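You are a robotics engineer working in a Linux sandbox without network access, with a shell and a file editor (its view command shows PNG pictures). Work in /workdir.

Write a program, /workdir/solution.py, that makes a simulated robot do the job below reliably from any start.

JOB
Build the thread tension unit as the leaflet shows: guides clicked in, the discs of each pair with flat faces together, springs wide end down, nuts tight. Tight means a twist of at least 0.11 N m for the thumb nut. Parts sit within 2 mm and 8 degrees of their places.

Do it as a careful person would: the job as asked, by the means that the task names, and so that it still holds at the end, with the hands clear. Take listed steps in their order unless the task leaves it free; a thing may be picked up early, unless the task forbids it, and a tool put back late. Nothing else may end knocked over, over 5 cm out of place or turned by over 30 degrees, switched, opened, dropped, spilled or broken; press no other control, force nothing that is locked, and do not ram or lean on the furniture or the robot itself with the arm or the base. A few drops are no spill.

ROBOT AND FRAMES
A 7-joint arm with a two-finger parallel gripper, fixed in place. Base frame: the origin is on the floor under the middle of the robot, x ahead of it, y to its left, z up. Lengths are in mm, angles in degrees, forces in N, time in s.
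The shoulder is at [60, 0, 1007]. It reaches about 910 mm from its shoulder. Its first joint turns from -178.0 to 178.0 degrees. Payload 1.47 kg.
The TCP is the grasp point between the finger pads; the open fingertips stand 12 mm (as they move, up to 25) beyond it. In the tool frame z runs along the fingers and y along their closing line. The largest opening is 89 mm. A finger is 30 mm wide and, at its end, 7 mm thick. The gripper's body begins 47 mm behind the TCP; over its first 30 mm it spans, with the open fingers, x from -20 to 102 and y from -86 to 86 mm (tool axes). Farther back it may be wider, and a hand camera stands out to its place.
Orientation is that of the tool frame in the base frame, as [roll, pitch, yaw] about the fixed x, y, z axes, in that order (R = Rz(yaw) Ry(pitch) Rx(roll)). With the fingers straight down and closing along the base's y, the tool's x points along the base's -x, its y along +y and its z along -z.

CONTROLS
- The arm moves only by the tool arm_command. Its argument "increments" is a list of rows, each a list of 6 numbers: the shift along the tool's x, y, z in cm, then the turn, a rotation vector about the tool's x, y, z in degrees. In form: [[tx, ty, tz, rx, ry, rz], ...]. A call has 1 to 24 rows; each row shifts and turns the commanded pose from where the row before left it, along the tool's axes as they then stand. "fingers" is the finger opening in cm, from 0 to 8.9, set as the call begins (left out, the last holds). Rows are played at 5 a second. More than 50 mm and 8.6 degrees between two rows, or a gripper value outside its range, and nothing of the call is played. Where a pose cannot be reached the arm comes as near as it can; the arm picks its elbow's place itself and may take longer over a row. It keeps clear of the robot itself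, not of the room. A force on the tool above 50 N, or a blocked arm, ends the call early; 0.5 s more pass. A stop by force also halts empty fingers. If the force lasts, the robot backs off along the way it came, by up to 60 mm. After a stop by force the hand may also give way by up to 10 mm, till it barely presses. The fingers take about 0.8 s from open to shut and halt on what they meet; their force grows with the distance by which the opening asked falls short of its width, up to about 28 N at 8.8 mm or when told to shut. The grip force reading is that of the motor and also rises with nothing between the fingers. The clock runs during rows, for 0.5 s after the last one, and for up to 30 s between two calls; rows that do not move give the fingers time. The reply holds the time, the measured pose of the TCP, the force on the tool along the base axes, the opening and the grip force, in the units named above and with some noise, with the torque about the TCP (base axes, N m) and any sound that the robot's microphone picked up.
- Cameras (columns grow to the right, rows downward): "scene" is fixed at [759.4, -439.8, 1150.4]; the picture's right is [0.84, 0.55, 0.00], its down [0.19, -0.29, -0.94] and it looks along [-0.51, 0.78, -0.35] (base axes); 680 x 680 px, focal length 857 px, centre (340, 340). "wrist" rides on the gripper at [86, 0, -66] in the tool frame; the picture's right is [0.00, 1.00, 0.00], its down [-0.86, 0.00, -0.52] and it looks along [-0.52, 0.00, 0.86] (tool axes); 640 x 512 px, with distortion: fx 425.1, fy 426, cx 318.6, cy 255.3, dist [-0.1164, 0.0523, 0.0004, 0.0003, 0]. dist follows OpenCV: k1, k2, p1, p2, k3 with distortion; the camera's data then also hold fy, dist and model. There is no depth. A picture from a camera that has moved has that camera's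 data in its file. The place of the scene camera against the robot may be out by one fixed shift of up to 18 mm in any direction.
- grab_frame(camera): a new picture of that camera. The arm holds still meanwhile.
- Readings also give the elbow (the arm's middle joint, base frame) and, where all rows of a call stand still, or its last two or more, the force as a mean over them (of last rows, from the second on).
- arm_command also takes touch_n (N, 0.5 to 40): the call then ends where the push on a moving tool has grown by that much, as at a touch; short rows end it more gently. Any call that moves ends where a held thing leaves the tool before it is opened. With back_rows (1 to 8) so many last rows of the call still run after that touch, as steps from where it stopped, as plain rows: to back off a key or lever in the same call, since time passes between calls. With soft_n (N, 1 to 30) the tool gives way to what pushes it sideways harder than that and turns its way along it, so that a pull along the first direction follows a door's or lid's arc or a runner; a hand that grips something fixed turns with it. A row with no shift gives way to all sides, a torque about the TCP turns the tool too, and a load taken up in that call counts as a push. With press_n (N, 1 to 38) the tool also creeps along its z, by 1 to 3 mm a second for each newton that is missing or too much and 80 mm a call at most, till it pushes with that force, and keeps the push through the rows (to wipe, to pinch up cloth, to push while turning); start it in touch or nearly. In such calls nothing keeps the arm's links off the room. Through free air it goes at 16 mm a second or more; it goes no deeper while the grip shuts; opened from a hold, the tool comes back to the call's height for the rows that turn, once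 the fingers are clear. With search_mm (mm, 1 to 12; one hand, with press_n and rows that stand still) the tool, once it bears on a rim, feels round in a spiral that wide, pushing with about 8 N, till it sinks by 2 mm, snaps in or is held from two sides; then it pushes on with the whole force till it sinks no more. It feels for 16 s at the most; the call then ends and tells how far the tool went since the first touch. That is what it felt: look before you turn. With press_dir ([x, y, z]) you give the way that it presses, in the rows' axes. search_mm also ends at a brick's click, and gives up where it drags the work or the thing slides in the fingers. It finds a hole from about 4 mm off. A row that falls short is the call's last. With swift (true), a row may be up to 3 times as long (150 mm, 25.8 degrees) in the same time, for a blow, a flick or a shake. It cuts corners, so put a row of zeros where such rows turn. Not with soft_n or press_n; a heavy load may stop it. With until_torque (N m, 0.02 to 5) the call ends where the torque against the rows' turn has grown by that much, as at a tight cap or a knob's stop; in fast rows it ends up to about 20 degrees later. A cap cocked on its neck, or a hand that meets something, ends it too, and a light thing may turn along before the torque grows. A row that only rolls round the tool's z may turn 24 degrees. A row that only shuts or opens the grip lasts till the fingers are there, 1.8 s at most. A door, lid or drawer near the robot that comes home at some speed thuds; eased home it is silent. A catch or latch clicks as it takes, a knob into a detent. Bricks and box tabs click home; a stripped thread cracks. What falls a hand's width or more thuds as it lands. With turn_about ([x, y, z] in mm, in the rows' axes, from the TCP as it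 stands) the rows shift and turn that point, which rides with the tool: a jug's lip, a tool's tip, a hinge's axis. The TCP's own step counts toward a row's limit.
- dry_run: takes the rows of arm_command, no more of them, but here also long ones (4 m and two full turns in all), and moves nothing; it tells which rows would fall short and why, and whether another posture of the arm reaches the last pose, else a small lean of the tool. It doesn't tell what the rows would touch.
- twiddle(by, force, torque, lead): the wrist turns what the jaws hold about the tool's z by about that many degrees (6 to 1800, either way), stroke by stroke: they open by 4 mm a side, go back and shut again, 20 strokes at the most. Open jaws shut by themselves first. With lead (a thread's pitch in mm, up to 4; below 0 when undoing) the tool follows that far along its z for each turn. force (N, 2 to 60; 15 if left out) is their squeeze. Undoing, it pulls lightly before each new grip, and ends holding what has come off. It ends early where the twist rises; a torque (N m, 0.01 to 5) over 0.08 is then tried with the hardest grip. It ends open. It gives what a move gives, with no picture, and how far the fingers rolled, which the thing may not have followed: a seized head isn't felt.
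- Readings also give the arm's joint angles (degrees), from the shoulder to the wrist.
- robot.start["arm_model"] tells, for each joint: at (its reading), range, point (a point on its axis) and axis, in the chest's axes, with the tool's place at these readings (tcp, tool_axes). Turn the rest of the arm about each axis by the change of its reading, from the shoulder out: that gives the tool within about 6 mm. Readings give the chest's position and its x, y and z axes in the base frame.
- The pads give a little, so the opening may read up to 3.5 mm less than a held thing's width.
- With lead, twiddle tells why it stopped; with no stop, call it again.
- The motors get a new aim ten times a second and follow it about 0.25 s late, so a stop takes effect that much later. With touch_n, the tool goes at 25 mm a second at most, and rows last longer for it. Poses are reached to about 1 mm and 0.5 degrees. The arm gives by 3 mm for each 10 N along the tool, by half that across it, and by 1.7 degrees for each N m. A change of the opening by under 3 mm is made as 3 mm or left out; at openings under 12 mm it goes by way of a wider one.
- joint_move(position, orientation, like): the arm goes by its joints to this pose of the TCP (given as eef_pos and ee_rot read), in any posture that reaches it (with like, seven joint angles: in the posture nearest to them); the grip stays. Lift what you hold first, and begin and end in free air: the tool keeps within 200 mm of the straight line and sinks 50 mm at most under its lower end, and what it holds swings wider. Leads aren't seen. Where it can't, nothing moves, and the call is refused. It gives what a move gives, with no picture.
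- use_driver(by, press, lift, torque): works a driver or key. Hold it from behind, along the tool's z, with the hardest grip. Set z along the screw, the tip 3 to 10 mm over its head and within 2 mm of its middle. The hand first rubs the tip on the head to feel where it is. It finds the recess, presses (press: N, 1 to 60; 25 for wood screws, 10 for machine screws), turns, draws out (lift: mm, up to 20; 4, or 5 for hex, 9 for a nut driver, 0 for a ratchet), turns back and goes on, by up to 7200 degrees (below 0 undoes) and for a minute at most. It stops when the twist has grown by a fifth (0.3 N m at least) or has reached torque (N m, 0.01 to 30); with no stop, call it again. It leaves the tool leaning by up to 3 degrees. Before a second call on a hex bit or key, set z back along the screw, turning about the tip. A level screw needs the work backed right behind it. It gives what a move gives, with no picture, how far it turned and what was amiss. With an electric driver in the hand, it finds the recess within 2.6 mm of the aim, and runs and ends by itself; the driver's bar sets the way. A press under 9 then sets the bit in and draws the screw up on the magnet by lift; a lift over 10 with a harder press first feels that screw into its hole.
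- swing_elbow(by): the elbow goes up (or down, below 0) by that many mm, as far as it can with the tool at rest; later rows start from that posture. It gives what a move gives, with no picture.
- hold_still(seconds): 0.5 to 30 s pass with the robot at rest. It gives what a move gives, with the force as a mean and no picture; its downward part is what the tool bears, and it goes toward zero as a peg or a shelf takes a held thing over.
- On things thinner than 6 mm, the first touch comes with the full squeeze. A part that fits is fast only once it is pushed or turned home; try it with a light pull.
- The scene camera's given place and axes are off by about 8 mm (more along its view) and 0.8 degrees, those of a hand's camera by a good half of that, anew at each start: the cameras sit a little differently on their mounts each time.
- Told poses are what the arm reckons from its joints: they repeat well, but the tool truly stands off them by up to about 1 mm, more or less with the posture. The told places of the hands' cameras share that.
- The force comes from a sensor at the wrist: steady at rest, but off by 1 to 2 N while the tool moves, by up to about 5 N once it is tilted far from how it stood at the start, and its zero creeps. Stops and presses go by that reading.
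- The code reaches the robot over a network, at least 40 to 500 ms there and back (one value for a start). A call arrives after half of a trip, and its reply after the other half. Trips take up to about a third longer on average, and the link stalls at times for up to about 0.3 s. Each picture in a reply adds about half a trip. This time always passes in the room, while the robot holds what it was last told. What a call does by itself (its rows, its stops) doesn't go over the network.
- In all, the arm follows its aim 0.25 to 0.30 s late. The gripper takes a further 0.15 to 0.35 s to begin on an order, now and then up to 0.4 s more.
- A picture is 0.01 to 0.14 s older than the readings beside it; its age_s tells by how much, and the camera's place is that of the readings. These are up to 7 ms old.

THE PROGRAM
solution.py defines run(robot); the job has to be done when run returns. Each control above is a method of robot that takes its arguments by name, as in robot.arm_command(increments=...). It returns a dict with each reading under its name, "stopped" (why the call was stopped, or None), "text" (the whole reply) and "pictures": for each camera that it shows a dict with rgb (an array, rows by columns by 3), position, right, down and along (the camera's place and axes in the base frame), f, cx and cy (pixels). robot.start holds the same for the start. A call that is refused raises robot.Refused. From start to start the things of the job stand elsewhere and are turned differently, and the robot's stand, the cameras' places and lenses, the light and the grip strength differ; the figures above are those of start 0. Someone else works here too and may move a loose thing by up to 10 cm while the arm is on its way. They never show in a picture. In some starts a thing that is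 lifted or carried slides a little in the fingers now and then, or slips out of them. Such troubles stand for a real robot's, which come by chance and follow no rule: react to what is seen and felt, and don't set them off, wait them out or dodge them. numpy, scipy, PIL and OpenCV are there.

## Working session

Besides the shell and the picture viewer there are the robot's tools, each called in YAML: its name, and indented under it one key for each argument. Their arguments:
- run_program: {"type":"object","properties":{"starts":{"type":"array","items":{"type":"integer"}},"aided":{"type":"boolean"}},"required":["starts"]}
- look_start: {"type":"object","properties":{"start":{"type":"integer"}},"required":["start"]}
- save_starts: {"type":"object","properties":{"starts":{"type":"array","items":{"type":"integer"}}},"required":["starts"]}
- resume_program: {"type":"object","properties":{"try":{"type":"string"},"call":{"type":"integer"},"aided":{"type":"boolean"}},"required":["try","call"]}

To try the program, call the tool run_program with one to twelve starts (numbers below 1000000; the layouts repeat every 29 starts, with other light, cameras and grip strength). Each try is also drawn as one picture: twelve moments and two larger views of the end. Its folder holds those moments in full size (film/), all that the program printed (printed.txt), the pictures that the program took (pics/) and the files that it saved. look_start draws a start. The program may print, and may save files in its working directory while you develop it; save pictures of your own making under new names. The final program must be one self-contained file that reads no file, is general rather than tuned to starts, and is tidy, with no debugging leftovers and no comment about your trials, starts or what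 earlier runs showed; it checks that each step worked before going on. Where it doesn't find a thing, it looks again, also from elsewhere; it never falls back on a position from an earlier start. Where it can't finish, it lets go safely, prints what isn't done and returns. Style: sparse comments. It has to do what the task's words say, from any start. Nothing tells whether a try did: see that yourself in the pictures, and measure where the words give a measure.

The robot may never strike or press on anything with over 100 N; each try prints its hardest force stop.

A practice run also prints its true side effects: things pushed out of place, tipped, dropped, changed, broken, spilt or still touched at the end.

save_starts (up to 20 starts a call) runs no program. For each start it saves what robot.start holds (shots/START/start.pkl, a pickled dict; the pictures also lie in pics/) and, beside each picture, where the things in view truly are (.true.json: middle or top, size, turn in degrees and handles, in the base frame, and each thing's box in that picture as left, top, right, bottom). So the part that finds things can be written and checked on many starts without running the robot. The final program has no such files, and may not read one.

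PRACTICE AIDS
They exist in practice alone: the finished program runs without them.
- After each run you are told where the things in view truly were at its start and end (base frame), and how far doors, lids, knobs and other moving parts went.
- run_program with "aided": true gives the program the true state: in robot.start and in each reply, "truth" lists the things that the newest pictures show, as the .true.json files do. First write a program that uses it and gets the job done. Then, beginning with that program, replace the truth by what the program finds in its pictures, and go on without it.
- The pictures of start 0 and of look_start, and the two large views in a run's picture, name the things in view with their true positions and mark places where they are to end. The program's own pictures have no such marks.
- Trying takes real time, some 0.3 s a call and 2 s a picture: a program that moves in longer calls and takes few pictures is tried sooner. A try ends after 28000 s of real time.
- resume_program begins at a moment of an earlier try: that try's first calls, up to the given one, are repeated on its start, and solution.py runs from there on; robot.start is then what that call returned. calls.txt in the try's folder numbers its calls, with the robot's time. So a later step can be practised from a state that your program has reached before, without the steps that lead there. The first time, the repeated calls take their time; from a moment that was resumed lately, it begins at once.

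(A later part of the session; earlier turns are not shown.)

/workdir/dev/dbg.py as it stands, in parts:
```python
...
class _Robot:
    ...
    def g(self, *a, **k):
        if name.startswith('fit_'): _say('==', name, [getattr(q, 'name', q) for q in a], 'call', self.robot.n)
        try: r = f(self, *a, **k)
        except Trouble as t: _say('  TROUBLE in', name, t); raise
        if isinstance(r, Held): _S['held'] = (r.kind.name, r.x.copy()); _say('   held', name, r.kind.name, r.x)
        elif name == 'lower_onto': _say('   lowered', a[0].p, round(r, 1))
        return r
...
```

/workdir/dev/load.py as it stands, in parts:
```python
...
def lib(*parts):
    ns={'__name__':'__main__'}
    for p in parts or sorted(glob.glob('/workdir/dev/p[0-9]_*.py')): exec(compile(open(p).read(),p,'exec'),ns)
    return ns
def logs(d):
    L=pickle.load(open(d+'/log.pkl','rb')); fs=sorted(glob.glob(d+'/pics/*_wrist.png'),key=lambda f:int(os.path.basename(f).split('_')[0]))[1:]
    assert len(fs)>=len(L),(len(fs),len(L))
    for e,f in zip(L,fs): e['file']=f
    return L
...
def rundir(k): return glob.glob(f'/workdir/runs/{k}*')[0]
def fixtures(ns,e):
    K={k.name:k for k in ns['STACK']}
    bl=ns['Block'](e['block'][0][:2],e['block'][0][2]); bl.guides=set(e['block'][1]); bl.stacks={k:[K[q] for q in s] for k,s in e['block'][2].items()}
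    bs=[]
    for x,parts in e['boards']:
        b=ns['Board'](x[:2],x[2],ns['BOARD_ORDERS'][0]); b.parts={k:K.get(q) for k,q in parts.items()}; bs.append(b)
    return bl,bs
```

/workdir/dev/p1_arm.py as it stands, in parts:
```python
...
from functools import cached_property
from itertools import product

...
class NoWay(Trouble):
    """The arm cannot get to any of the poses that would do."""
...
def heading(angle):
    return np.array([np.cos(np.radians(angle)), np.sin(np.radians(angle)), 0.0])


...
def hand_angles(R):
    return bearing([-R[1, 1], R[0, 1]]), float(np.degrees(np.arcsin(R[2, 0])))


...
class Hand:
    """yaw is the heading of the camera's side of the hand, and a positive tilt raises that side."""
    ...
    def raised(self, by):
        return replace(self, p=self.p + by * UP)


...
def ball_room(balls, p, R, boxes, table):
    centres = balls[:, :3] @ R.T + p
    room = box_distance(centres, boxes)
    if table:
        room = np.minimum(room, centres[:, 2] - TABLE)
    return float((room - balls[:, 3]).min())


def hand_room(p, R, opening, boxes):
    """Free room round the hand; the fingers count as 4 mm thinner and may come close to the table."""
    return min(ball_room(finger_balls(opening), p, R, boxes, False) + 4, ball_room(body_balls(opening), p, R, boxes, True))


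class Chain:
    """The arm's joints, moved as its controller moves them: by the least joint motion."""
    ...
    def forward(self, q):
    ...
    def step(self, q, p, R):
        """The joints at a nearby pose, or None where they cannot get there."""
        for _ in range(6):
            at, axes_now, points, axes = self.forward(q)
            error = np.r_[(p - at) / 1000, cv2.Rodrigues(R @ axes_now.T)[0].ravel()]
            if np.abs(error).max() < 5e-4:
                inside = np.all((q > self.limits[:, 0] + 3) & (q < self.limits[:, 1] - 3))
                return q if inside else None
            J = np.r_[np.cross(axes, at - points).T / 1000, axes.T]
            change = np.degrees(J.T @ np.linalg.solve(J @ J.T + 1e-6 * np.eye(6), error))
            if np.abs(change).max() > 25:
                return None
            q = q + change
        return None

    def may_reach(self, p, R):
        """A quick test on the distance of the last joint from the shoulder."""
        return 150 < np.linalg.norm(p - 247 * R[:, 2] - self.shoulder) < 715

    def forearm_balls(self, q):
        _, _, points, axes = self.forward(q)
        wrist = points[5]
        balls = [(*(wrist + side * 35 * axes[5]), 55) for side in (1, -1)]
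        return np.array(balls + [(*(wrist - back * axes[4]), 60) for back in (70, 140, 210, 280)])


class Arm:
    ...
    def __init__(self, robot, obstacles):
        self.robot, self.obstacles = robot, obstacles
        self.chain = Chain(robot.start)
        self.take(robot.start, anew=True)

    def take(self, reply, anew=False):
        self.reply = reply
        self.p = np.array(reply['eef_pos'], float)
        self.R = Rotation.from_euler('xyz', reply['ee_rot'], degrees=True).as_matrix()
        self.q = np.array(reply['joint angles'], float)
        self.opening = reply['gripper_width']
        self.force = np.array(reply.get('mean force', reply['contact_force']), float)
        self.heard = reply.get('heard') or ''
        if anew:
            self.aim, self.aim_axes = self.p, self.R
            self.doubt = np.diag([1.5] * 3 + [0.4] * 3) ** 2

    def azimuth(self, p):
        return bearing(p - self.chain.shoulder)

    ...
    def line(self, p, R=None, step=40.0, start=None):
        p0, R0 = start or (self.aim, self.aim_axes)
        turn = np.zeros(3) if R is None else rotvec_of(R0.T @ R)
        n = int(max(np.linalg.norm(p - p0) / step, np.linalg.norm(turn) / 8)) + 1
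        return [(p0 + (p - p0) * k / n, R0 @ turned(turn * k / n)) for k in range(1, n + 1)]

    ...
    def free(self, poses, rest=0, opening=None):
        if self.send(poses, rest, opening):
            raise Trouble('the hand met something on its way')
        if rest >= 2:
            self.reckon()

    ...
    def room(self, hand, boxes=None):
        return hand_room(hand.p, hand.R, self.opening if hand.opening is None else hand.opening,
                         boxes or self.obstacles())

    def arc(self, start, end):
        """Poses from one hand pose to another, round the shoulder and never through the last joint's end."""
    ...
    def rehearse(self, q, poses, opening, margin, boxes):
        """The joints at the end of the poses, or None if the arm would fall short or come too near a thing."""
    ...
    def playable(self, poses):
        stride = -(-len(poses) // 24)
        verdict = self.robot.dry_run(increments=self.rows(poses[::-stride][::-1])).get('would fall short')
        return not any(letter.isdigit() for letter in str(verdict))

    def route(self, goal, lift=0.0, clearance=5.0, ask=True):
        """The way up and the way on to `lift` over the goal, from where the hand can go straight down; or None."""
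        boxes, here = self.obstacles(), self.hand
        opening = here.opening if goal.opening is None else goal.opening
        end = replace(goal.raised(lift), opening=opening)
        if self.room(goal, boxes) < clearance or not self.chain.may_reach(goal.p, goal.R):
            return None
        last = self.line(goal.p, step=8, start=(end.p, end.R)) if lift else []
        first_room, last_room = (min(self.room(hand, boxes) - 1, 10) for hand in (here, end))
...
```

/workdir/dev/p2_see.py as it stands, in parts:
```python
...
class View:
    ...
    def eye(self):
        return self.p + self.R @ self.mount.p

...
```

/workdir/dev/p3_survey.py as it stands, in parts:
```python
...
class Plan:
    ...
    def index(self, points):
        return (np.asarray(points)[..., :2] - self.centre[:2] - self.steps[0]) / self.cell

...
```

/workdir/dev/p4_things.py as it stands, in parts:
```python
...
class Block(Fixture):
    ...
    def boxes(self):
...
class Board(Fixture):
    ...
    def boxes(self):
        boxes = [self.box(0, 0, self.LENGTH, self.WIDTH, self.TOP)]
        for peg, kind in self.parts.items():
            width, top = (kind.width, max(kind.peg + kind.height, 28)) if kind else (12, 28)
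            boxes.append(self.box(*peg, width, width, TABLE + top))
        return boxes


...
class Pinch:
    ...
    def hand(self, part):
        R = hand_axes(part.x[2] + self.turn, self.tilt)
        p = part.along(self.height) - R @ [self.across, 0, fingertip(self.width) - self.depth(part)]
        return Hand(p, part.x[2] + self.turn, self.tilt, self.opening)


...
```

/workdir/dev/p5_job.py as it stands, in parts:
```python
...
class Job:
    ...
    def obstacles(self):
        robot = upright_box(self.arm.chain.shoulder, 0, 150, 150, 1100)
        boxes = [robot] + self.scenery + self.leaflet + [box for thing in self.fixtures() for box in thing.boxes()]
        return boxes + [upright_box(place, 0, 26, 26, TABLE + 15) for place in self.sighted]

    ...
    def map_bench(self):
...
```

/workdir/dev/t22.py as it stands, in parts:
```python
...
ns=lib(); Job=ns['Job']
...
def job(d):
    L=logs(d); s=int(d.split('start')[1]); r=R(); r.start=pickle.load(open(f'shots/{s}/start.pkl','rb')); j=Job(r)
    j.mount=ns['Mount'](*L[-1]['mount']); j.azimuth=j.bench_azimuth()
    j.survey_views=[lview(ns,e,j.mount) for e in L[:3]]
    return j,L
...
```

View /workdir/dev/m1.png

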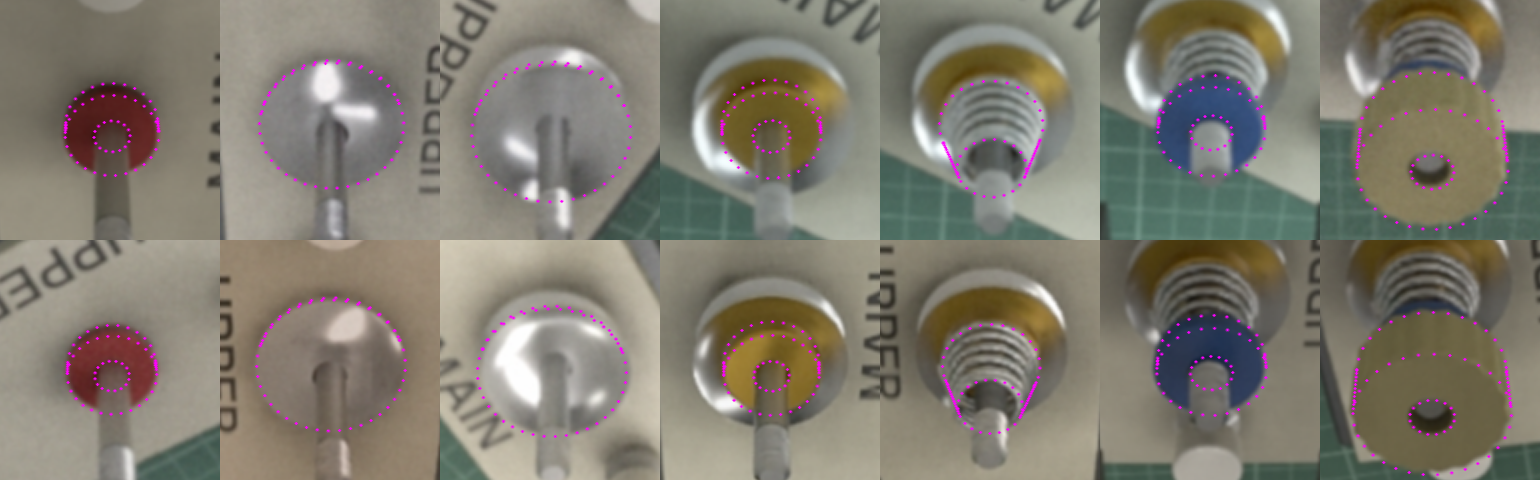

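```bash
cd /workdir
cat > dev/t23.py <<'E'
import sys; sys.path.insert(0,'dev')
from t22 import *
j,L=job(rundir('017_start7')); j.block=j.map_bench(); e=L[13]; j.block,j.boards=fixtures(ns,e)
arm=j.arm; Hand=ns['Hand']
for x in ([423.98,337.66,223.07,0],[420,336,223,0],[342.95,420.21,276.21,0]):
  part=ns['Loose'](ns['GUIDE'],740,np.array(x)); g=ns['BY_THE_HEAD'][0].hand(part)
  print(g,[round(arm.room(g,b),1) for b in (j.leaflet,j.block.boxes(),j.boards[0].boxes(),j.boards[1].boxes())],arm.chain.may_reach(g.p,g.R))
  q=np.array([arm.azimuth(g.p),-20,0,120,0,80,0.]); p,R,_,_=arm.chain.forward(q); h=Hand(p,*ns['hand_angles'](R))
  for P,Q in arm.arc(h,g):
      q2=arm.chain.step(q,P,Q)
      if q2 is None: print('fail',q); break
      q=q2
  print(q,ns['ball_room'](arm.chain.forearm_balls(q),0,np.eye(3),j.obstacles(),True))
E
python dev/t23.py; grep -n "dry\|joint_move" runs/017_start7/trace.txt | cut -c1-200 | head
```

```text
Hand(p=array([408.88, 323.55, 768.54]), yaw=np.float64(403.07), tilt=50, opening=26) [31.8, 24.0, 31.8, 31.8] True
[ 43.69  34.41  -1.09 153.62  -0.73 -58.03   0.68] 70.47173898328371
Hand(p=array([404.89, 321.91, 768.54]), yaw=np.int64(403), tilt=50, opening=26) [31.8, 25.3, 31.8, 31.8] True
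[ 42.9   34.32   0.2  154.31   0.13 -58.64  -0.12] 72.92872962616285
Hand(p=array([345.19, 399.67, 768.54]), yaw=np.float64(456.21), tilt=50, opening=26) [31.8, 31.8, 31.8, 30.0] True
fail [ 71.49 -13.38 -18.5  151.58  25.    17.29 -47.53]
[ 71.49 -13.38 -18.5  151.58  25.    17.29 -47.53] 65.87694288650964
1:  dry every row is in reach
2:  joint_move
```

```bash
cd /workdir; mkdir -p dev/old; cp dev/p[0-9]_*.py dev/dbg.py dev/old/; python - <<'E'
p='dev/p1_arm.py'; s=open(p).read()
s=s.replace('''        """The joints at a nearby pose, or None where they cannot get there."""
        for _ in range(6):''','''        """The joints at a nearby pose, or None where they cannot get there."""
        low, high = np.minimum(self.limits[:, 0] + 8, q - 0.2), np.maximum(self.limits[:, 1] - 8, q + 0.2)
        for _ in range(6):''')
s=s.replace('''                inside = np.all((q > self.limits[:, 0] + 3) & (q < self.limits[:, 1] - 3))
                return q if inside else None
''','''                return q if np.all((low < q) & (q < high)) else None
''')
s=s.replace('''    def may_reach(self, p, R):''','''    def hand(self, q, opening):
        p, R = self.forward(q)[:2]
        return Hand(p, *hand_angles(R), opening)

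    @staticmethod
    def plain(azimuth):
        """The posture with the elbow up and the hand high, near and pointing down."""
        return np.array([azimuth, -22.0, 0.0, 124.0, 0.0, 78.0, 0.0])

    def may_reach(self, p, R):''')
a=s.index('    def route(self'); 
s=s[:a]+'''    def routes(self, goal, lift, clearance, q=None):
        """Ways to `lift` over the goal, from where the hand can go straight down to it.

        They start where the arm is, or in the posture q. Each is its legs (up, across, down, and the last one
        down to the goal) and the joints at its end.
        """
        boxes, here = self.obstacles(), self.hand if q is None else self.chain.hand(q, self.opening)
        opening = here.opening if goal.opening is None else goal.opening
        end, widest = replace(goal.raised(lift), opening=opening), max(opening, here.opening)
        if self.room(goal, boxes) < clearance or not self.chain.may_reach(goal.p, goal.R):
            return
        last = self.line(goal.p, step=8, start=(end.p, end.R)) if lift else []
        first_room, last_room = (min(self.room(hand, boxes) - 1, 10) for hand in (here, end))
        lowest = max(here.p[2], end.p[2])
        for reach, z in product((None, 420.0), [lowest] + [z for z in (815, 865, 910, 970, 1060) if z > lowest + 5]):
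            stops = [a, b] = [hand.raised(z - hand.p[2]) for hand in (here, end)]
            if reach:
                azimuth = self.azimuth((a.p + b.p) / 2)
                inner = np.r_[(self.chain.shoulder + reach * heading(azimuth))[:2], z]
                stops[1:1] = [Hand(inner, azimuth + hand.yaw - self.azimuth(hand.p), hand.tilt) for hand in (a, b)]
            up = self.arc(here, a) if z > here.p[2] + 1 else []
            across = [pose for u, v in zip(stops, stops[1:]) for pose in self.arc(u, v)]
            down = self.arc(b, end) if z > end.p[2] + 1 else []
            margin = min(first_room, last_room) if z == lowest and len(across) < 3 else 16
            if all(hand_room(p, R, widest, boxes) >= margin for p, R in [(a.p, a.R)] + across):
                joints = self.q if q is None else q
                for leg in ((up, here.opening, first_room), (across, widest, margin), (down, opening, last_room),
                            (last, opening, clearance)):
                    joints = self.rehearse(joints, *leg, boxes)
                if joints is not None:
                    yield (up, across, down, last), joints

    def can_reach(self, goal, lift, clearance):
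        return any(self.routes(goal, lift, clearance, self.chain.plain(self.azimuth(goal.p))))

    def travel(self, goals, lift=0.0, clearance=5.0, rest=3):
        """Goes to `lift` over the first goal that the arm can reach, and gives its number."""
        if abs(self.q[2]) > 70 or abs(self.q[4]) > 125:
            self.straighten()
        for again in (False, True):
            for number, goal in enumerate(goals):
                for legs, _ in islice(self.routes(goal, lift, clearance), 3):
                    if self.playable(sum(legs, [])):
                        self.follow(*legs[:3], goal.opening, rest)
                        return number
            aim = None if again else next((goal for goal in goals if self.can_reach(goal, lift, clearance)), None)
            if aim is None or not self.straighten(self.azimuth(aim.p)):
                break
        raise NoWay('there is no clear way for the arm')

    def follow(self, up, across, down, opening, rest):
        if opening is not None and abs(opening - self.opening) > 1:
            self.free(up)
            self.free(across, max(0, 4 - len(across)), opening)
            up = across = []
        self.free(up + across + down, rest)

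    def swing_room(self, q, goal):
        """The least free room while all joints turn evenly from one posture to another."""
        boxes, postures = self.obstacles(), np.linspace(q, goal, 25)[1:]
        return min(min(hand_room(*self.chain.forward(q)[:2], self.opening, boxes),
                       ball_room(self.chain.forearm_balls(q), 0, np.eye(3), boxes, True)) for q in postures)

    def straighten(self, azimuth=None):
        """Rises to where there is room and takes the plain posture; False if there is no safe way."""
        here, own = self.hand, self.azimuth(self.aim)
        plain = self.chain.plain(own if azimuth is None else azimuth)
        home, near = self.chain.hand(plain, None), self.chain.hand(self.chain.plain(own), None)
        stops = [replace(here, p=near.p), near] + [here.raised(z - here.p[2]) for z in (1000, 950, 900, 860)]
        for stop in stops:
            for legs, q in islice(self.routes(replace(stop, opening=None), 0, 20), 2):
                if self.swing_room(q, plain) > 25 and self.playable(sum(legs, [])):
                    self.free(sum(legs, []))
                    angles = Rotation.from_matrix(home.R).as_euler('xyz', degrees=True)
                    with suppress(self.robot.Refused):
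                        self.take(self.robot.joint_move(position=home.p.tolist(), orientation=angles.tolist(),
                                                        like=plain.tolist()), anew=True)
                        return True
                    return False
        return False
'''
s=s.replace("from itertools import product","from itertools import islice, product")
s=s.replace("""        self.heard = reply.get('heard') or ''
""","""        self.sounds += str(reply.get('heard') or '')
""")
s=s.replace("""        self.chain = Chain(robot.start)
        self.take""","""        self.chain = Chain(robot.start)
        self.sounds = ''
        self.take""")
s=s.replace("""        self.force = np.array(reply.get('mean force', reply['contact_force']), float)
""","")
open(p,'w').write(s)
E
python - <<'E'
import sys; sys.path.insert(0,'/workdir/dev')
from load import *
ns=lib('/workdir/dev/p1_arm.py'); c=ns['Chain'](pickle.load(open('/workdir/shots/0/start.pkl','rb'))); print(c.hand(c.plain(30),0))
L=logs(rundir('017_start16')); ns=lib()
ims=[]
for e in L:
    if e['name'].endswith('look_at') or e['name'].endswith('fit_guide'): pass
d=[cv2.imread(f) for f in sorted(glob.glob('/workdir/shots/*/**/*scene.png',recursive=True))[:1]]
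im=cv2.imread('/workdir/dev/leaf.png'); print(im.shape)
E
```

```text
Hand(p=array([ 377.25,  183.04, 1056.  ]), yaw=29.996834610607543, tilt=0.0040669250308932575, opening=0)
(1230, 1140, 3)
```

View /workdir/dev/leaf.png

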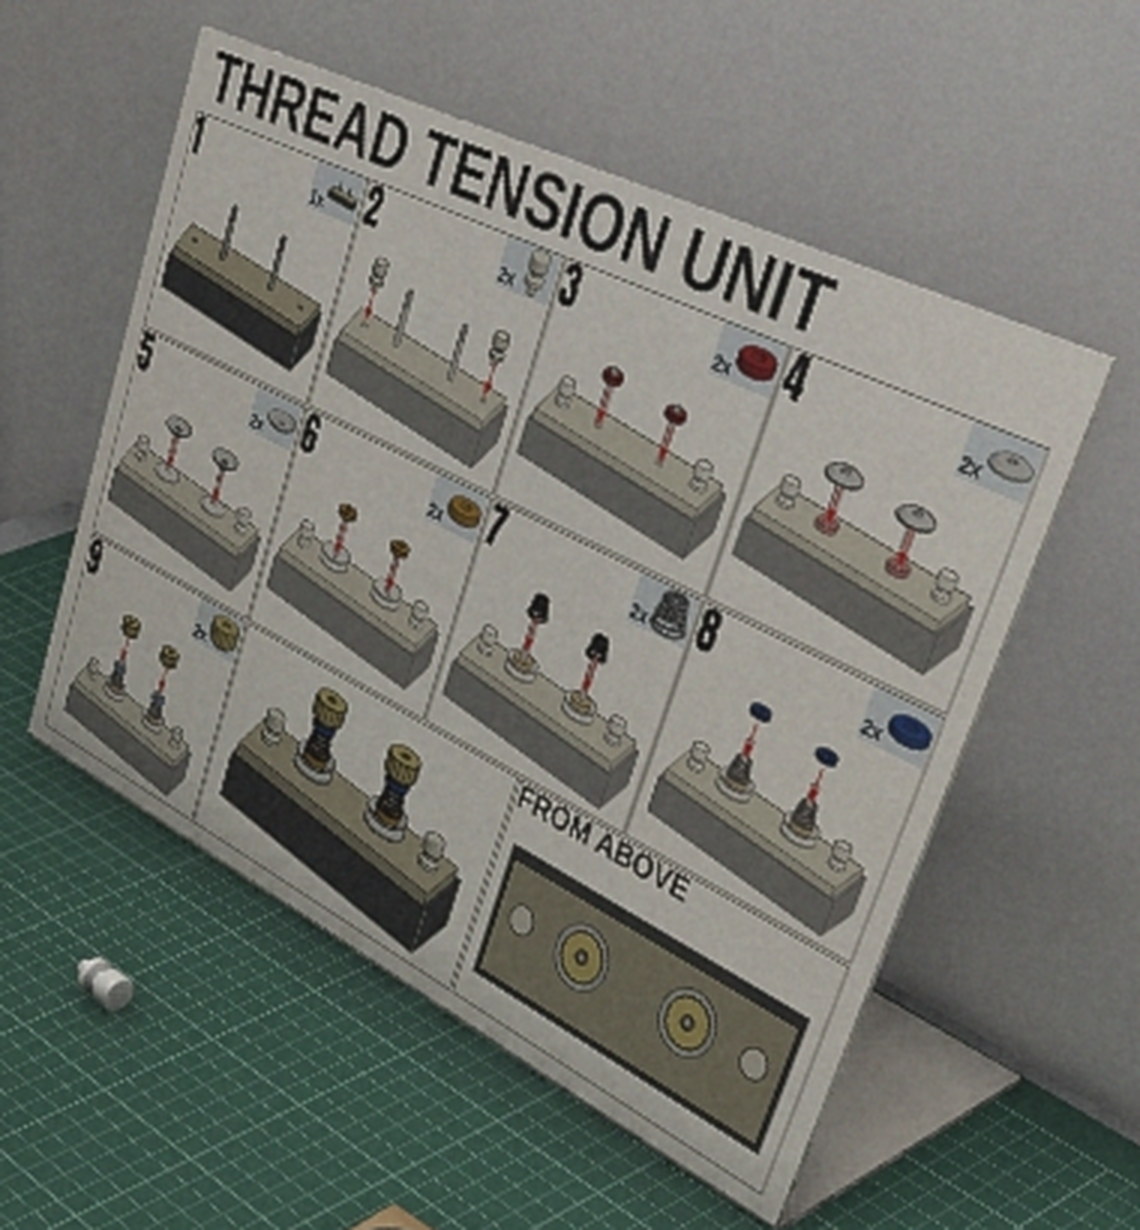

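```bash
cd /workdir && ls dev && wc -l dev/p*.py && cat dev/mk.sh && cat dev/p1_arm.py
```

```text
an.py
base.py
dbg.py
leaf.png
load.py
m1.png
m2.png
mk.sh
mont.py
mount0.pkl
o0.png
o1.png
o10.png
o11.png
o2.png
o3.png
o4.png
o5.png
o6.png
o7.png
o8.png
o9.png
old
p0.png
p1.png
p10.png
p11.png
p1_arm.py
p2.png
p2_see.py
p3.png
p3_survey.py
p4.png
p4_things.py
p5.png
p5_job.py
p6.png
p7.png
p8.png
p9.png
q0.png
q1.png
q2.png
q3.png
q4.png
q5.png
q6.png
q7.png
q8.png
q9.png
t1.py
t10.py
t11.py
t12.py
t13.py
t2.py
t20.py
t21.py
t22.py
t23.py
t24.py
t3.py
t4.py
t5.py
t6.py
t7.py
t8.py
t9.py
tr.py
vis.py
x_guide.py
x_survey.py
x_wig.py
  404 dev/p1_arm.py
  219 dev/p2_see.py
  129 dev/p3_survey.py
  268 dev/p4_things.py
  403 dev/p5_job.py
 1423 total
cd /workdir; cat dev/p[0-9]_*.py "$@" > solution.py; python -m pyflakes solution.py 2>/dev/null | head; python -c "import ast;ast.parse(open('solution.py').read())"
"""Builds the thread tension unit: two guides, then on each post felt, discs, collar, spring, stop washer, nut.

Lengths are mm and angles degrees, in the robot's base frame unless said otherwise.
"""
from contextlib import suppress
from dataclasses import dataclass, replace
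from functools import cached_property
from itertools import islice, product

import cv2
import numpy as np
from scipy.optimize import least_squares
from scipy.spatial.transform import Rotation

TABLE = 740.0
UP = np.array([0.0, 0.0, 1.0])
MAT_TINT = (-0.34, -0.11)


class Trouble(Exception):
    """A step did not work, and the hand is free to try something else."""


class NoWay(Trouble):
    """The arm cannot get to any of the poses that would do."""


def wrap(angle):
    return (angle + 180.0) % 360.0 - 180.0


def unit(v):
    return v / np.linalg.norm(v, axis=-1, keepdims=True)


def heading(angle):
    return np.array([np.cos(np.radians(angle)), np.sin(np.radians(angle)), 0.0])


def bearing(v):
    return float(np.degrees(np.arctan2(v[1], v[0])))


def turned(rotvec):
    return cv2.Rodrigues(np.radians(np.asarray(rotvec, float)))[0]


def rotvec_of(R):
    return Rotation.from_matrix(R).as_rotvec(degrees=True)


def hand_axes(yaw, tilt=0.0):
    return turned([0, 0, yaw]) @ np.diag([1.0, -1.0, -1.0]) @ turned([0, tilt, 0])


def hand_angles(R):
    return bearing([-R[1, 1], R[0, 1]]), float(np.degrees(np.arcsin(R[2, 0])))


@dataclass
class Hand:
    """yaw is the heading of the camera's side of the hand, and a positive tilt raises that side."""
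    p: np.ndarray
    yaw: float
    tilt: float = 0.0
    opening: float = None

    @property
    def R(self):
        return hand_axes(self.yaw, self.tilt)

    def raised(self, by):
        return replace(self, p=self.p + by * UP)


def fingertip(opening):
    """How far the fingertips stand beyond the TCP; they swing on 55 mm links."""
    return np.sqrt(55.0 ** 2 - (opening / 2 - 9.0) ** 2) - 30.0


# ---------------------------------------------------------------- keeping clear

@dataclass
class Box:
    centre: np.ndarray
    axes: np.ndarray
    half: np.ndarray


def upright_box(xy, yaw, length, width, top):
    centre = np.array([xy[0], xy[1], (TABLE + top) / 2])
    return Box(centre, turned([0, 0, yaw]), np.array([length, width, top - TABLE]) / 2)


def box_distance(points, boxes):
    """Distance from each point to the nearest box."""
    centres, axes, halves = (np.array([getattr(b, k) for b in boxes]) for k in ('centre', 'axes', 'half'))
    out = np.abs((points[None] - centres[:, None]) @ axes) - halves[:, None]
    return (np.linalg.norm(np.maximum(out, 0), axis=2) + np.minimum(out.max(2), 0)).min(0)


def finger_balls(opening):
    y, z = opening / 2, fingertip(opening)
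    one = [(x, y + 3.5, z - back, 4) for x in (-11.5, -4, 4, 11.5) for back in (3.5, 12)]
    one += [(x, y + 6.5, z - back, 7.5) for x in (-8.5, 8.5) for back in (24, 36)]
    return np.array([(x, side * y, z, r) for x, y, z, r in one for side in (1, -1)])


def body_balls(opening):
    y, z = opening / 2, fingertip(opening)
    one = [(0, y + 14, z - 47, 11), (0, y + 24, z - 56, 11), (0, y + 34, z - 68, 13), (0, 30, -69, 23),
           (0, 10, -69, 23), (0, 22, -103, 32), (0, 14, -135, 39), (0, 14, -168, 42)]
    middle = [(93, 0, -77, 21), (68, 0, -98, 9), (48, 0, -114, 9), (-42, 0, -90, 20), (-42, 0, -112, 20),
              (0, 0, -210, 44), (0, 0, -252, 48)]
    return np.array([(x, side * y, z, r) for x, y, z, r in one for side in (1, -1)] + middle)


def ball_room(balls, p, R, boxes, table):
    centres = balls[:, :3] @ R.T + p
    room = box_distance(centres, boxes)
    if table:
        room = np.minimum(room, centres[:, 2] - TABLE)
    return float((room - balls[:, 3]).min())


def hand_room(p, R, opening, boxes):
    """Free room round the hand; the fingers count as 4 mm thinner and may come close to the table."""
    return min(ball_room(finger_balls(opening), p, R, boxes, False) + 4, ball_room(body_balls(opening), p, R, boxes, True))


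class Chain:
    """The arm's joints, moved as its controller moves them: by the least joint motion."""

    def __init__(self, start):
        model = start['arm_model']
        chest, axes = np.array(start['chest position']), np.array(start['chest axes']).T
        self.zero = np.array(model['at'])
        self.limits = np.array(model['range'])
        self.points = np.array(model['point']) @ axes.T + chest
        self.axes = unit(np.array(model['axis']) @ axes.T)
        self.tcp = axes @ np.array(model['tcp']) + chest
        self.tool = Rotation.from_matrix(axes @ np.array(model['tool_axes']).T).as_matrix()
        self.shoulder = self.points[0]

    def forward(self, q):
        R, shift, points, axes = np.eye(3), np.zeros(3), [], []
        for point, axis, angle in zip(self.points, self.axes, q - self.zero):
            points.append(R @ point + shift)
            axes.append(R @ axis)
            R = R @ turned(axis * angle)
            shift = points[-1] - R @ point
        return R @ self.tcp + shift, R @ self.tool, np.array(points), np.array(axes)

    def step(self, q, p, R):
        """The joints at a nearby pose, or None where they cannot get there."""
        low, high = np.minimum(self.limits[:, 0] + 8, q - 0.2), np.maximum(self.limits[:, 1] - 8, q + 0.2)
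        for _ in range(6):
            at, axes_now, points, axes = self.forward(q)
            error = np.r_[(p - at) / 1000, cv2.Rodrigues(R @ axes_now.T)[0].ravel()]
            if np.abs(error).max() < 5e-4:
                return q if np.all((low < q) & (q < high)) else None
            J = np.r_[np.cross(axes, at - points).T / 1000, axes.T]
            change = np.degrees(J.T @ np.linalg.solve(J @ J.T + 1e-6 * np.eye(6), error))
            if np.abs(change).max() > 25:
                return None
            q = q + change
        return None

    def hand(self, q, opening):
        p, R = self.forward(q)[:2]
        return Hand(p, *hand_angles(R), opening)

    @staticmethod
    def plain(azimuth):
        """The posture with the elbow up and the hand high, near and pointing down."""
        return np.array([azimuth, -22.0, 0.0, 124.0, 0.0, 78.0, 0.0])

    def may_reach(self, p, R):
        """A quick test on the distance of the last joint from the shoulder."""
        return 150 < np.linalg.norm(p - 247 * R[:, 2] - self.shoulder) < 715

    def forearm_balls(self, q):
        _, _, points, axes = self.forward(q)
        wrist = points[5]
        balls = [(*(wrist + side * 35 * axes[5]), 55) for side in (1, -1)]
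        return np.array(balls + [(*(wrist - back * axes[4]), 60) for back in (70, 140, 210, 280)])


class Arm:
    """Moves the hand. 'aim' is the commanded pose, from which the rows of a call count; 'doubt' is its covariance."""

    def __init__(self, robot, obstacles):
        self.robot, self.obstacles = robot, obstacles
        self.chain = Chain(robot.start)
        self.sounds = ''
        self.take(robot.start, anew=True)

    def take(self, reply, anew=False):
        self.reply = reply
        self.p = np.array(reply['eef_pos'], float)
        self.R = Rotation.from_euler('xyz', reply['ee_rot'], degrees=True).as_matrix()
        self.q = np.array(reply['joint angles'], float)
        self.opening = reply['gripper_width']
        self.sounds += str(reply.get('heard') or '')
        if anew:
            self.aim, self.aim_axes = self.p, self.R
            self.doubt = np.diag([1.5] * 3 + [0.4] * 3) ** 2

    def azimuth(self, p):
        return bearing(p - self.chain.shoulder)

    def advance(self, p, R):
        """An error in the commanded turn grows into an error of place along the way."""
        spread = np.eye(6)
        spread[:3, 3:] = np.cross(np.radians(np.eye(3)), p - self.aim).T
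        self.doubt = spread @ self.doubt @ spread.T + np.diag([0.03] * 3 + [0.004] * 3) ** 2
        self.aim, self.aim_axes = p, R

    def reckon(self):
        """Corrects the aim by a reading taken at rest in free air."""
        error = np.r_[self.p - self.aim, rotvec_of(self.R @ self.aim_axes.T)]
        if np.abs(error[:3]).max() > 5 or np.abs(error[3:]).max() > 2:
            return self.take(self.reply, anew=True)
        gain = self.doubt @ np.linalg.inv(self.doubt + np.diag([0.4] * 3 + [0.2] * 3) ** 2)
        change = gain @ error
        self.aim, self.aim_axes = self.aim + change[:3], turned(change[3:]) @ self.aim_axes
        self.doubt = self.doubt - gain @ self.doubt

    def rows(self, poses):
        return [[*(R0.T @ (p - p0) / 10).tolist(), *rotvec_of(R0.T @ R).tolist()]
                for (p0, R0), (p, R) in zip([(self.aim, self.aim_axes)] + poses, poses)]

    def send(self, poses, rest=0, opening=None, **options):
        """Goes through the poses; True if that was ended early."""
        poses = list(poses)
        poses += [poses[-1] if poses else (self.aim, self.aim_axes)] * rest
        if opening is not None:
            options['fingers'] = float(np.clip(opening, 0, 89)) / 10
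        for first in range(0, len(poses), 24):
            some = poses[first:first + 24]
            self.take(self.robot.arm_command(increments=self.rows(some), **options))
            if any(key.startswith('out of reach') for key in self.reply):
                self.take(self.reply, anew=True)
                raise Trouble('a pose was out of reach')
            if self.reply['stopped'] or 'press_n' in options:
                self.resume(*some[-1])
                return bool(self.reply['stopped'])
            self.advance(*some[-1])
        return False

    def resume(self, p, R):
        """After a stop the commanded pose lies on the way to (p, R), as far as the tool got."""
        way = unit(p - self.aim + 1e-9 * UP)
        on_line = self.aim + way * ((self.p - self.aim) @ way)
        if np.linalg.norm(rotvec_of(R.T @ self.R)) > 1.0 or np.linalg.norm(rotvec_of(R.T @ self.aim_axes)) > 1.0:
            return self.take(self.reply, anew=True)
        kept = "on the row's line" in str(self.reply['stopped']) and np.linalg.norm(on_line - self.p) < 2.5
        self.advance(on_line if kept else self.p, R)
        self.doubt[:3, :3] += np.outer(way, way) if kept else 2 * np.eye(3)

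    def line(self, p, R=None, step=40.0, start=None):
        p0, R0 = start or (self.aim, self.aim_axes)
        turn = np.zeros(3) if R is None else rotvec_of(R0.T @ R)
        n = int(max(np.linalg.norm(p - p0) / step, np.linalg.norm(turn) / 8)) + 1
        return [(p0 + (p - p0) * k / n, R0 @ turned(turn * k / n)) for k in range(1, n + 1)]

    def move(self, p, R=None, step=40.0, rest=0, opening=None):
        """A straight move through free air."""
        self.free(self.line(np.asarray(p, float), R, step), rest, opening)

    def free(self, poses, rest=0, opening=None):
        if self.send(poses, rest, opening):
            raise Trouble('the hand met something on its way')
        if rest >= 2:
            self.reckon()

    def feel(self, p, force, step=2.0):
        """A straight move that ends at a touch; True if there was one."""
        return self.send(self.line(np.asarray(p, float), step=step), touch_n=force)

    def fingers(self, opening):
        self.send([], rest=3, opening=opening)
        for _ in range(3):
            before = self.opening
            if abs(before - opening) < 1:
                break
            self.send([], rest=1)
            if abs(self.opening - before) < 0.3:
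                break
        return self.opening

    @property
    def hand(self):
        return Hand(self.aim, *hand_angles(self.aim_axes), self.opening)

    def room(self, hand, boxes=None):
        return hand_room(hand.p, hand.R, self.opening if hand.opening is None else hand.opening,
                         boxes or self.obstacles())

    def arc(self, start, end):
        """Poses from one hand pose to another, round the shoulder and never through the last joint's end."""
        a, b = (np.array([np.hypot(*(hand.p - self.chain.shoulder)[:2]), self.azimuth(hand.p), hand.p[2],
                          wrap(hand.yaw - self.azimuth(hand.p)), hand.tilt]) for hand in (start, end))
        d = b - a
        length = np.linalg.norm([d[0], np.radians(d[1]) * max(a[0], b[0]), d[2]])
        n = int(max(length / 45, np.hypot(d[1] + d[3], d[4]) / 8)) + 1
        return [(np.r_[(self.chain.shoulder + reach * heading(azimuth))[:2], z], hand_axes(azimuth + yaw, tilt))
                for reach, azimuth, z, yaw, tilt in a + d * np.arange(1, n + 1)[:, None] / n]

    def rehearse(self, q, poses, opening, margin, boxes):
        """The joints at the end of the poses, or None if the arm would fall short or come too near a thing."""
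        if q is None or any(hand_room(p, R, opening, boxes) < margin for p, R in poses):
            return None
        for p, R in poses:
            q = self.chain.step(q, p, R)
            if q is None or ball_room(self.chain.forearm_balls(q), 0, np.eye(3), boxes, True) < 5:
                return None
        return q

    def playable(self, poses):
        stride = -(-len(poses) // 24)
        verdict = self.robot.dry_run(increments=self.rows(poses[::-stride][::-1])).get('would fall short')
        return not any(letter.isdigit() for letter in str(verdict))

    def routes(self, goal, lift, clearance, q=None):
        """Ways to `lift` over the goal, from where the hand can go straight down to it.

        They start where the arm is, or in the posture q. Each is its legs (up, across, down, and the last one
        down to the goal) and the joints at its end.
        """
        boxes, here = self.obstacles(), self.hand if q is None else self.chain.hand(q, self.opening)
        opening = here.opening if goal.opening is None else goal.opening
        end, widest = replace(goal.raised(lift), opening=opening), max(opening, here.opening)
        if self.room(goal, boxes) < clearance or not self.chain.may_reach(goal.p, goal.R):
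            return
        last = self.line(goal.p, step=8, start=(end.p, end.R)) if lift else []
        first_room, last_room = (min(self.room(hand, boxes) - 1, 10) for hand in (here, end))
        lowest = max(here.p[2], end.p[2])
        for reach, z in product((None, 420.0), [lowest] + [z for z in (815, 865, 910, 970, 1060) if z > lowest + 5]):
            stops = [a, b] = [hand.raised(z - hand.p[2]) for hand in (here, end)]
            if reach:
                azimuth = self.azimuth((a.p + b.p) / 2)
                inner = np.r_[(self.chain.shoulder + reach * heading(azimuth))[:2], z]
                stops[1:1] = [Hand(inner, azimuth + hand.yaw - self.azimuth(hand.p), hand.tilt) for hand in (a, b)]
            up = self.arc(here, a) if z > here.p[2] + 1 else []
            across = [pose for u, v in zip(stops, stops[1:]) for pose in self.arc(u, v)]
            down = self.arc(b, end) if z > end.p[2] + 1 else []
            margin = min(first_room, last_room) if z == lowest and len(across) < 3 else 16
            if all(hand_room(p, R, widest, boxes) >= margin for p, R in [(a.p, a.R)] + across):
                joints = self.q if q is None else q
                for leg in ((up, here.opening, first_room), (across, widest, margin), (down, opening, last_room),
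                            (last, opening, clearance)):
                    joints = self.rehearse(joints, *leg, boxes)
                if joints is not None:
                    yield (up, across, down, last), joints

    def can_reach(self, goal, lift, clearance):
        return any(self.routes(goal, lift, clearance, self.chain.plain(self.azimuth(goal.p))))

    def travel(self, goals, lift=0.0, clearance=5.0, rest=3):
        """Goes to `lift` over the first goal that the arm can reach, and gives its number."""
        if abs(self.q[2]) > 70 or abs(self.q[4]) > 125:
            self.straighten()
        for again in (False, True):
            for number, goal in enumerate(goals):
                for legs, _ in islice(self.routes(goal, lift, clearance), 3):
                    if self.playable(sum(legs, [])):
                        self.follow(*legs[:3], goal.opening, rest)
                        return number
            aim = None if again else next((goal for goal in goals if self.can_reach(goal, lift, clearance)), None)
            if aim is None or not self.straighten(self.azimuth(aim.p)):
                break
        raise NoWay('there is no clear way for the arm')

    def follow(self, up, across, down, opening, rest):
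        if opening is not None and abs(opening - self.opening) > 1:
            self.free(up)
            self.free(across, max(0, 4 - len(across)), opening)
            up = across = []
        self.free(up + across + down, rest)

    def swing_room(self, q, goal):
        """The least free room while all joints turn evenly from one posture to another."""
        boxes, postures = self.obstacles(), np.linspace(q, goal, 25)[1:]
        return min(min(hand_room(*self.chain.forward(q)[:2], self.opening, boxes),
                       ball_room(self.chain.forearm_balls(q), 0, np.eye(3), boxes, True)) for q in postures)

    def straighten(self, azimuth=None):
        """Rises to where there is room and takes the plain posture; False if there is no safe way."""
        here, own = self.hand, self.azimuth(self.aim)
        plain = self.chain.plain(own if azimuth is None else azimuth)
        home, near = self.chain.hand(plain, None), self.chain.hand(self.chain.plain(own), None)
        stops = [replace(here, p=near.p), near] + [here.raised(z - here.p[2]) for z in (1000, 950, 900, 860)]
        for stop in stops:
            for legs, q in islice(self.routes(replace(stop, opening=None), 0, 20), 2):
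                if self.swing_room(q, plain) > 25 and self.playable(sum(legs, [])):
                    self.free(sum(legs, []))
                    angles = Rotation.from_matrix(home.R).as_euler('xyz', degrees=True)
                    with suppress(self.robot.Refused):
                        self.take(self.robot.joint_move(position=home.p.tolist(), orientation=angles.tolist(),
                                                        like=plain.tolist()), anew=True)
                        return True
                    return False
        return False
```

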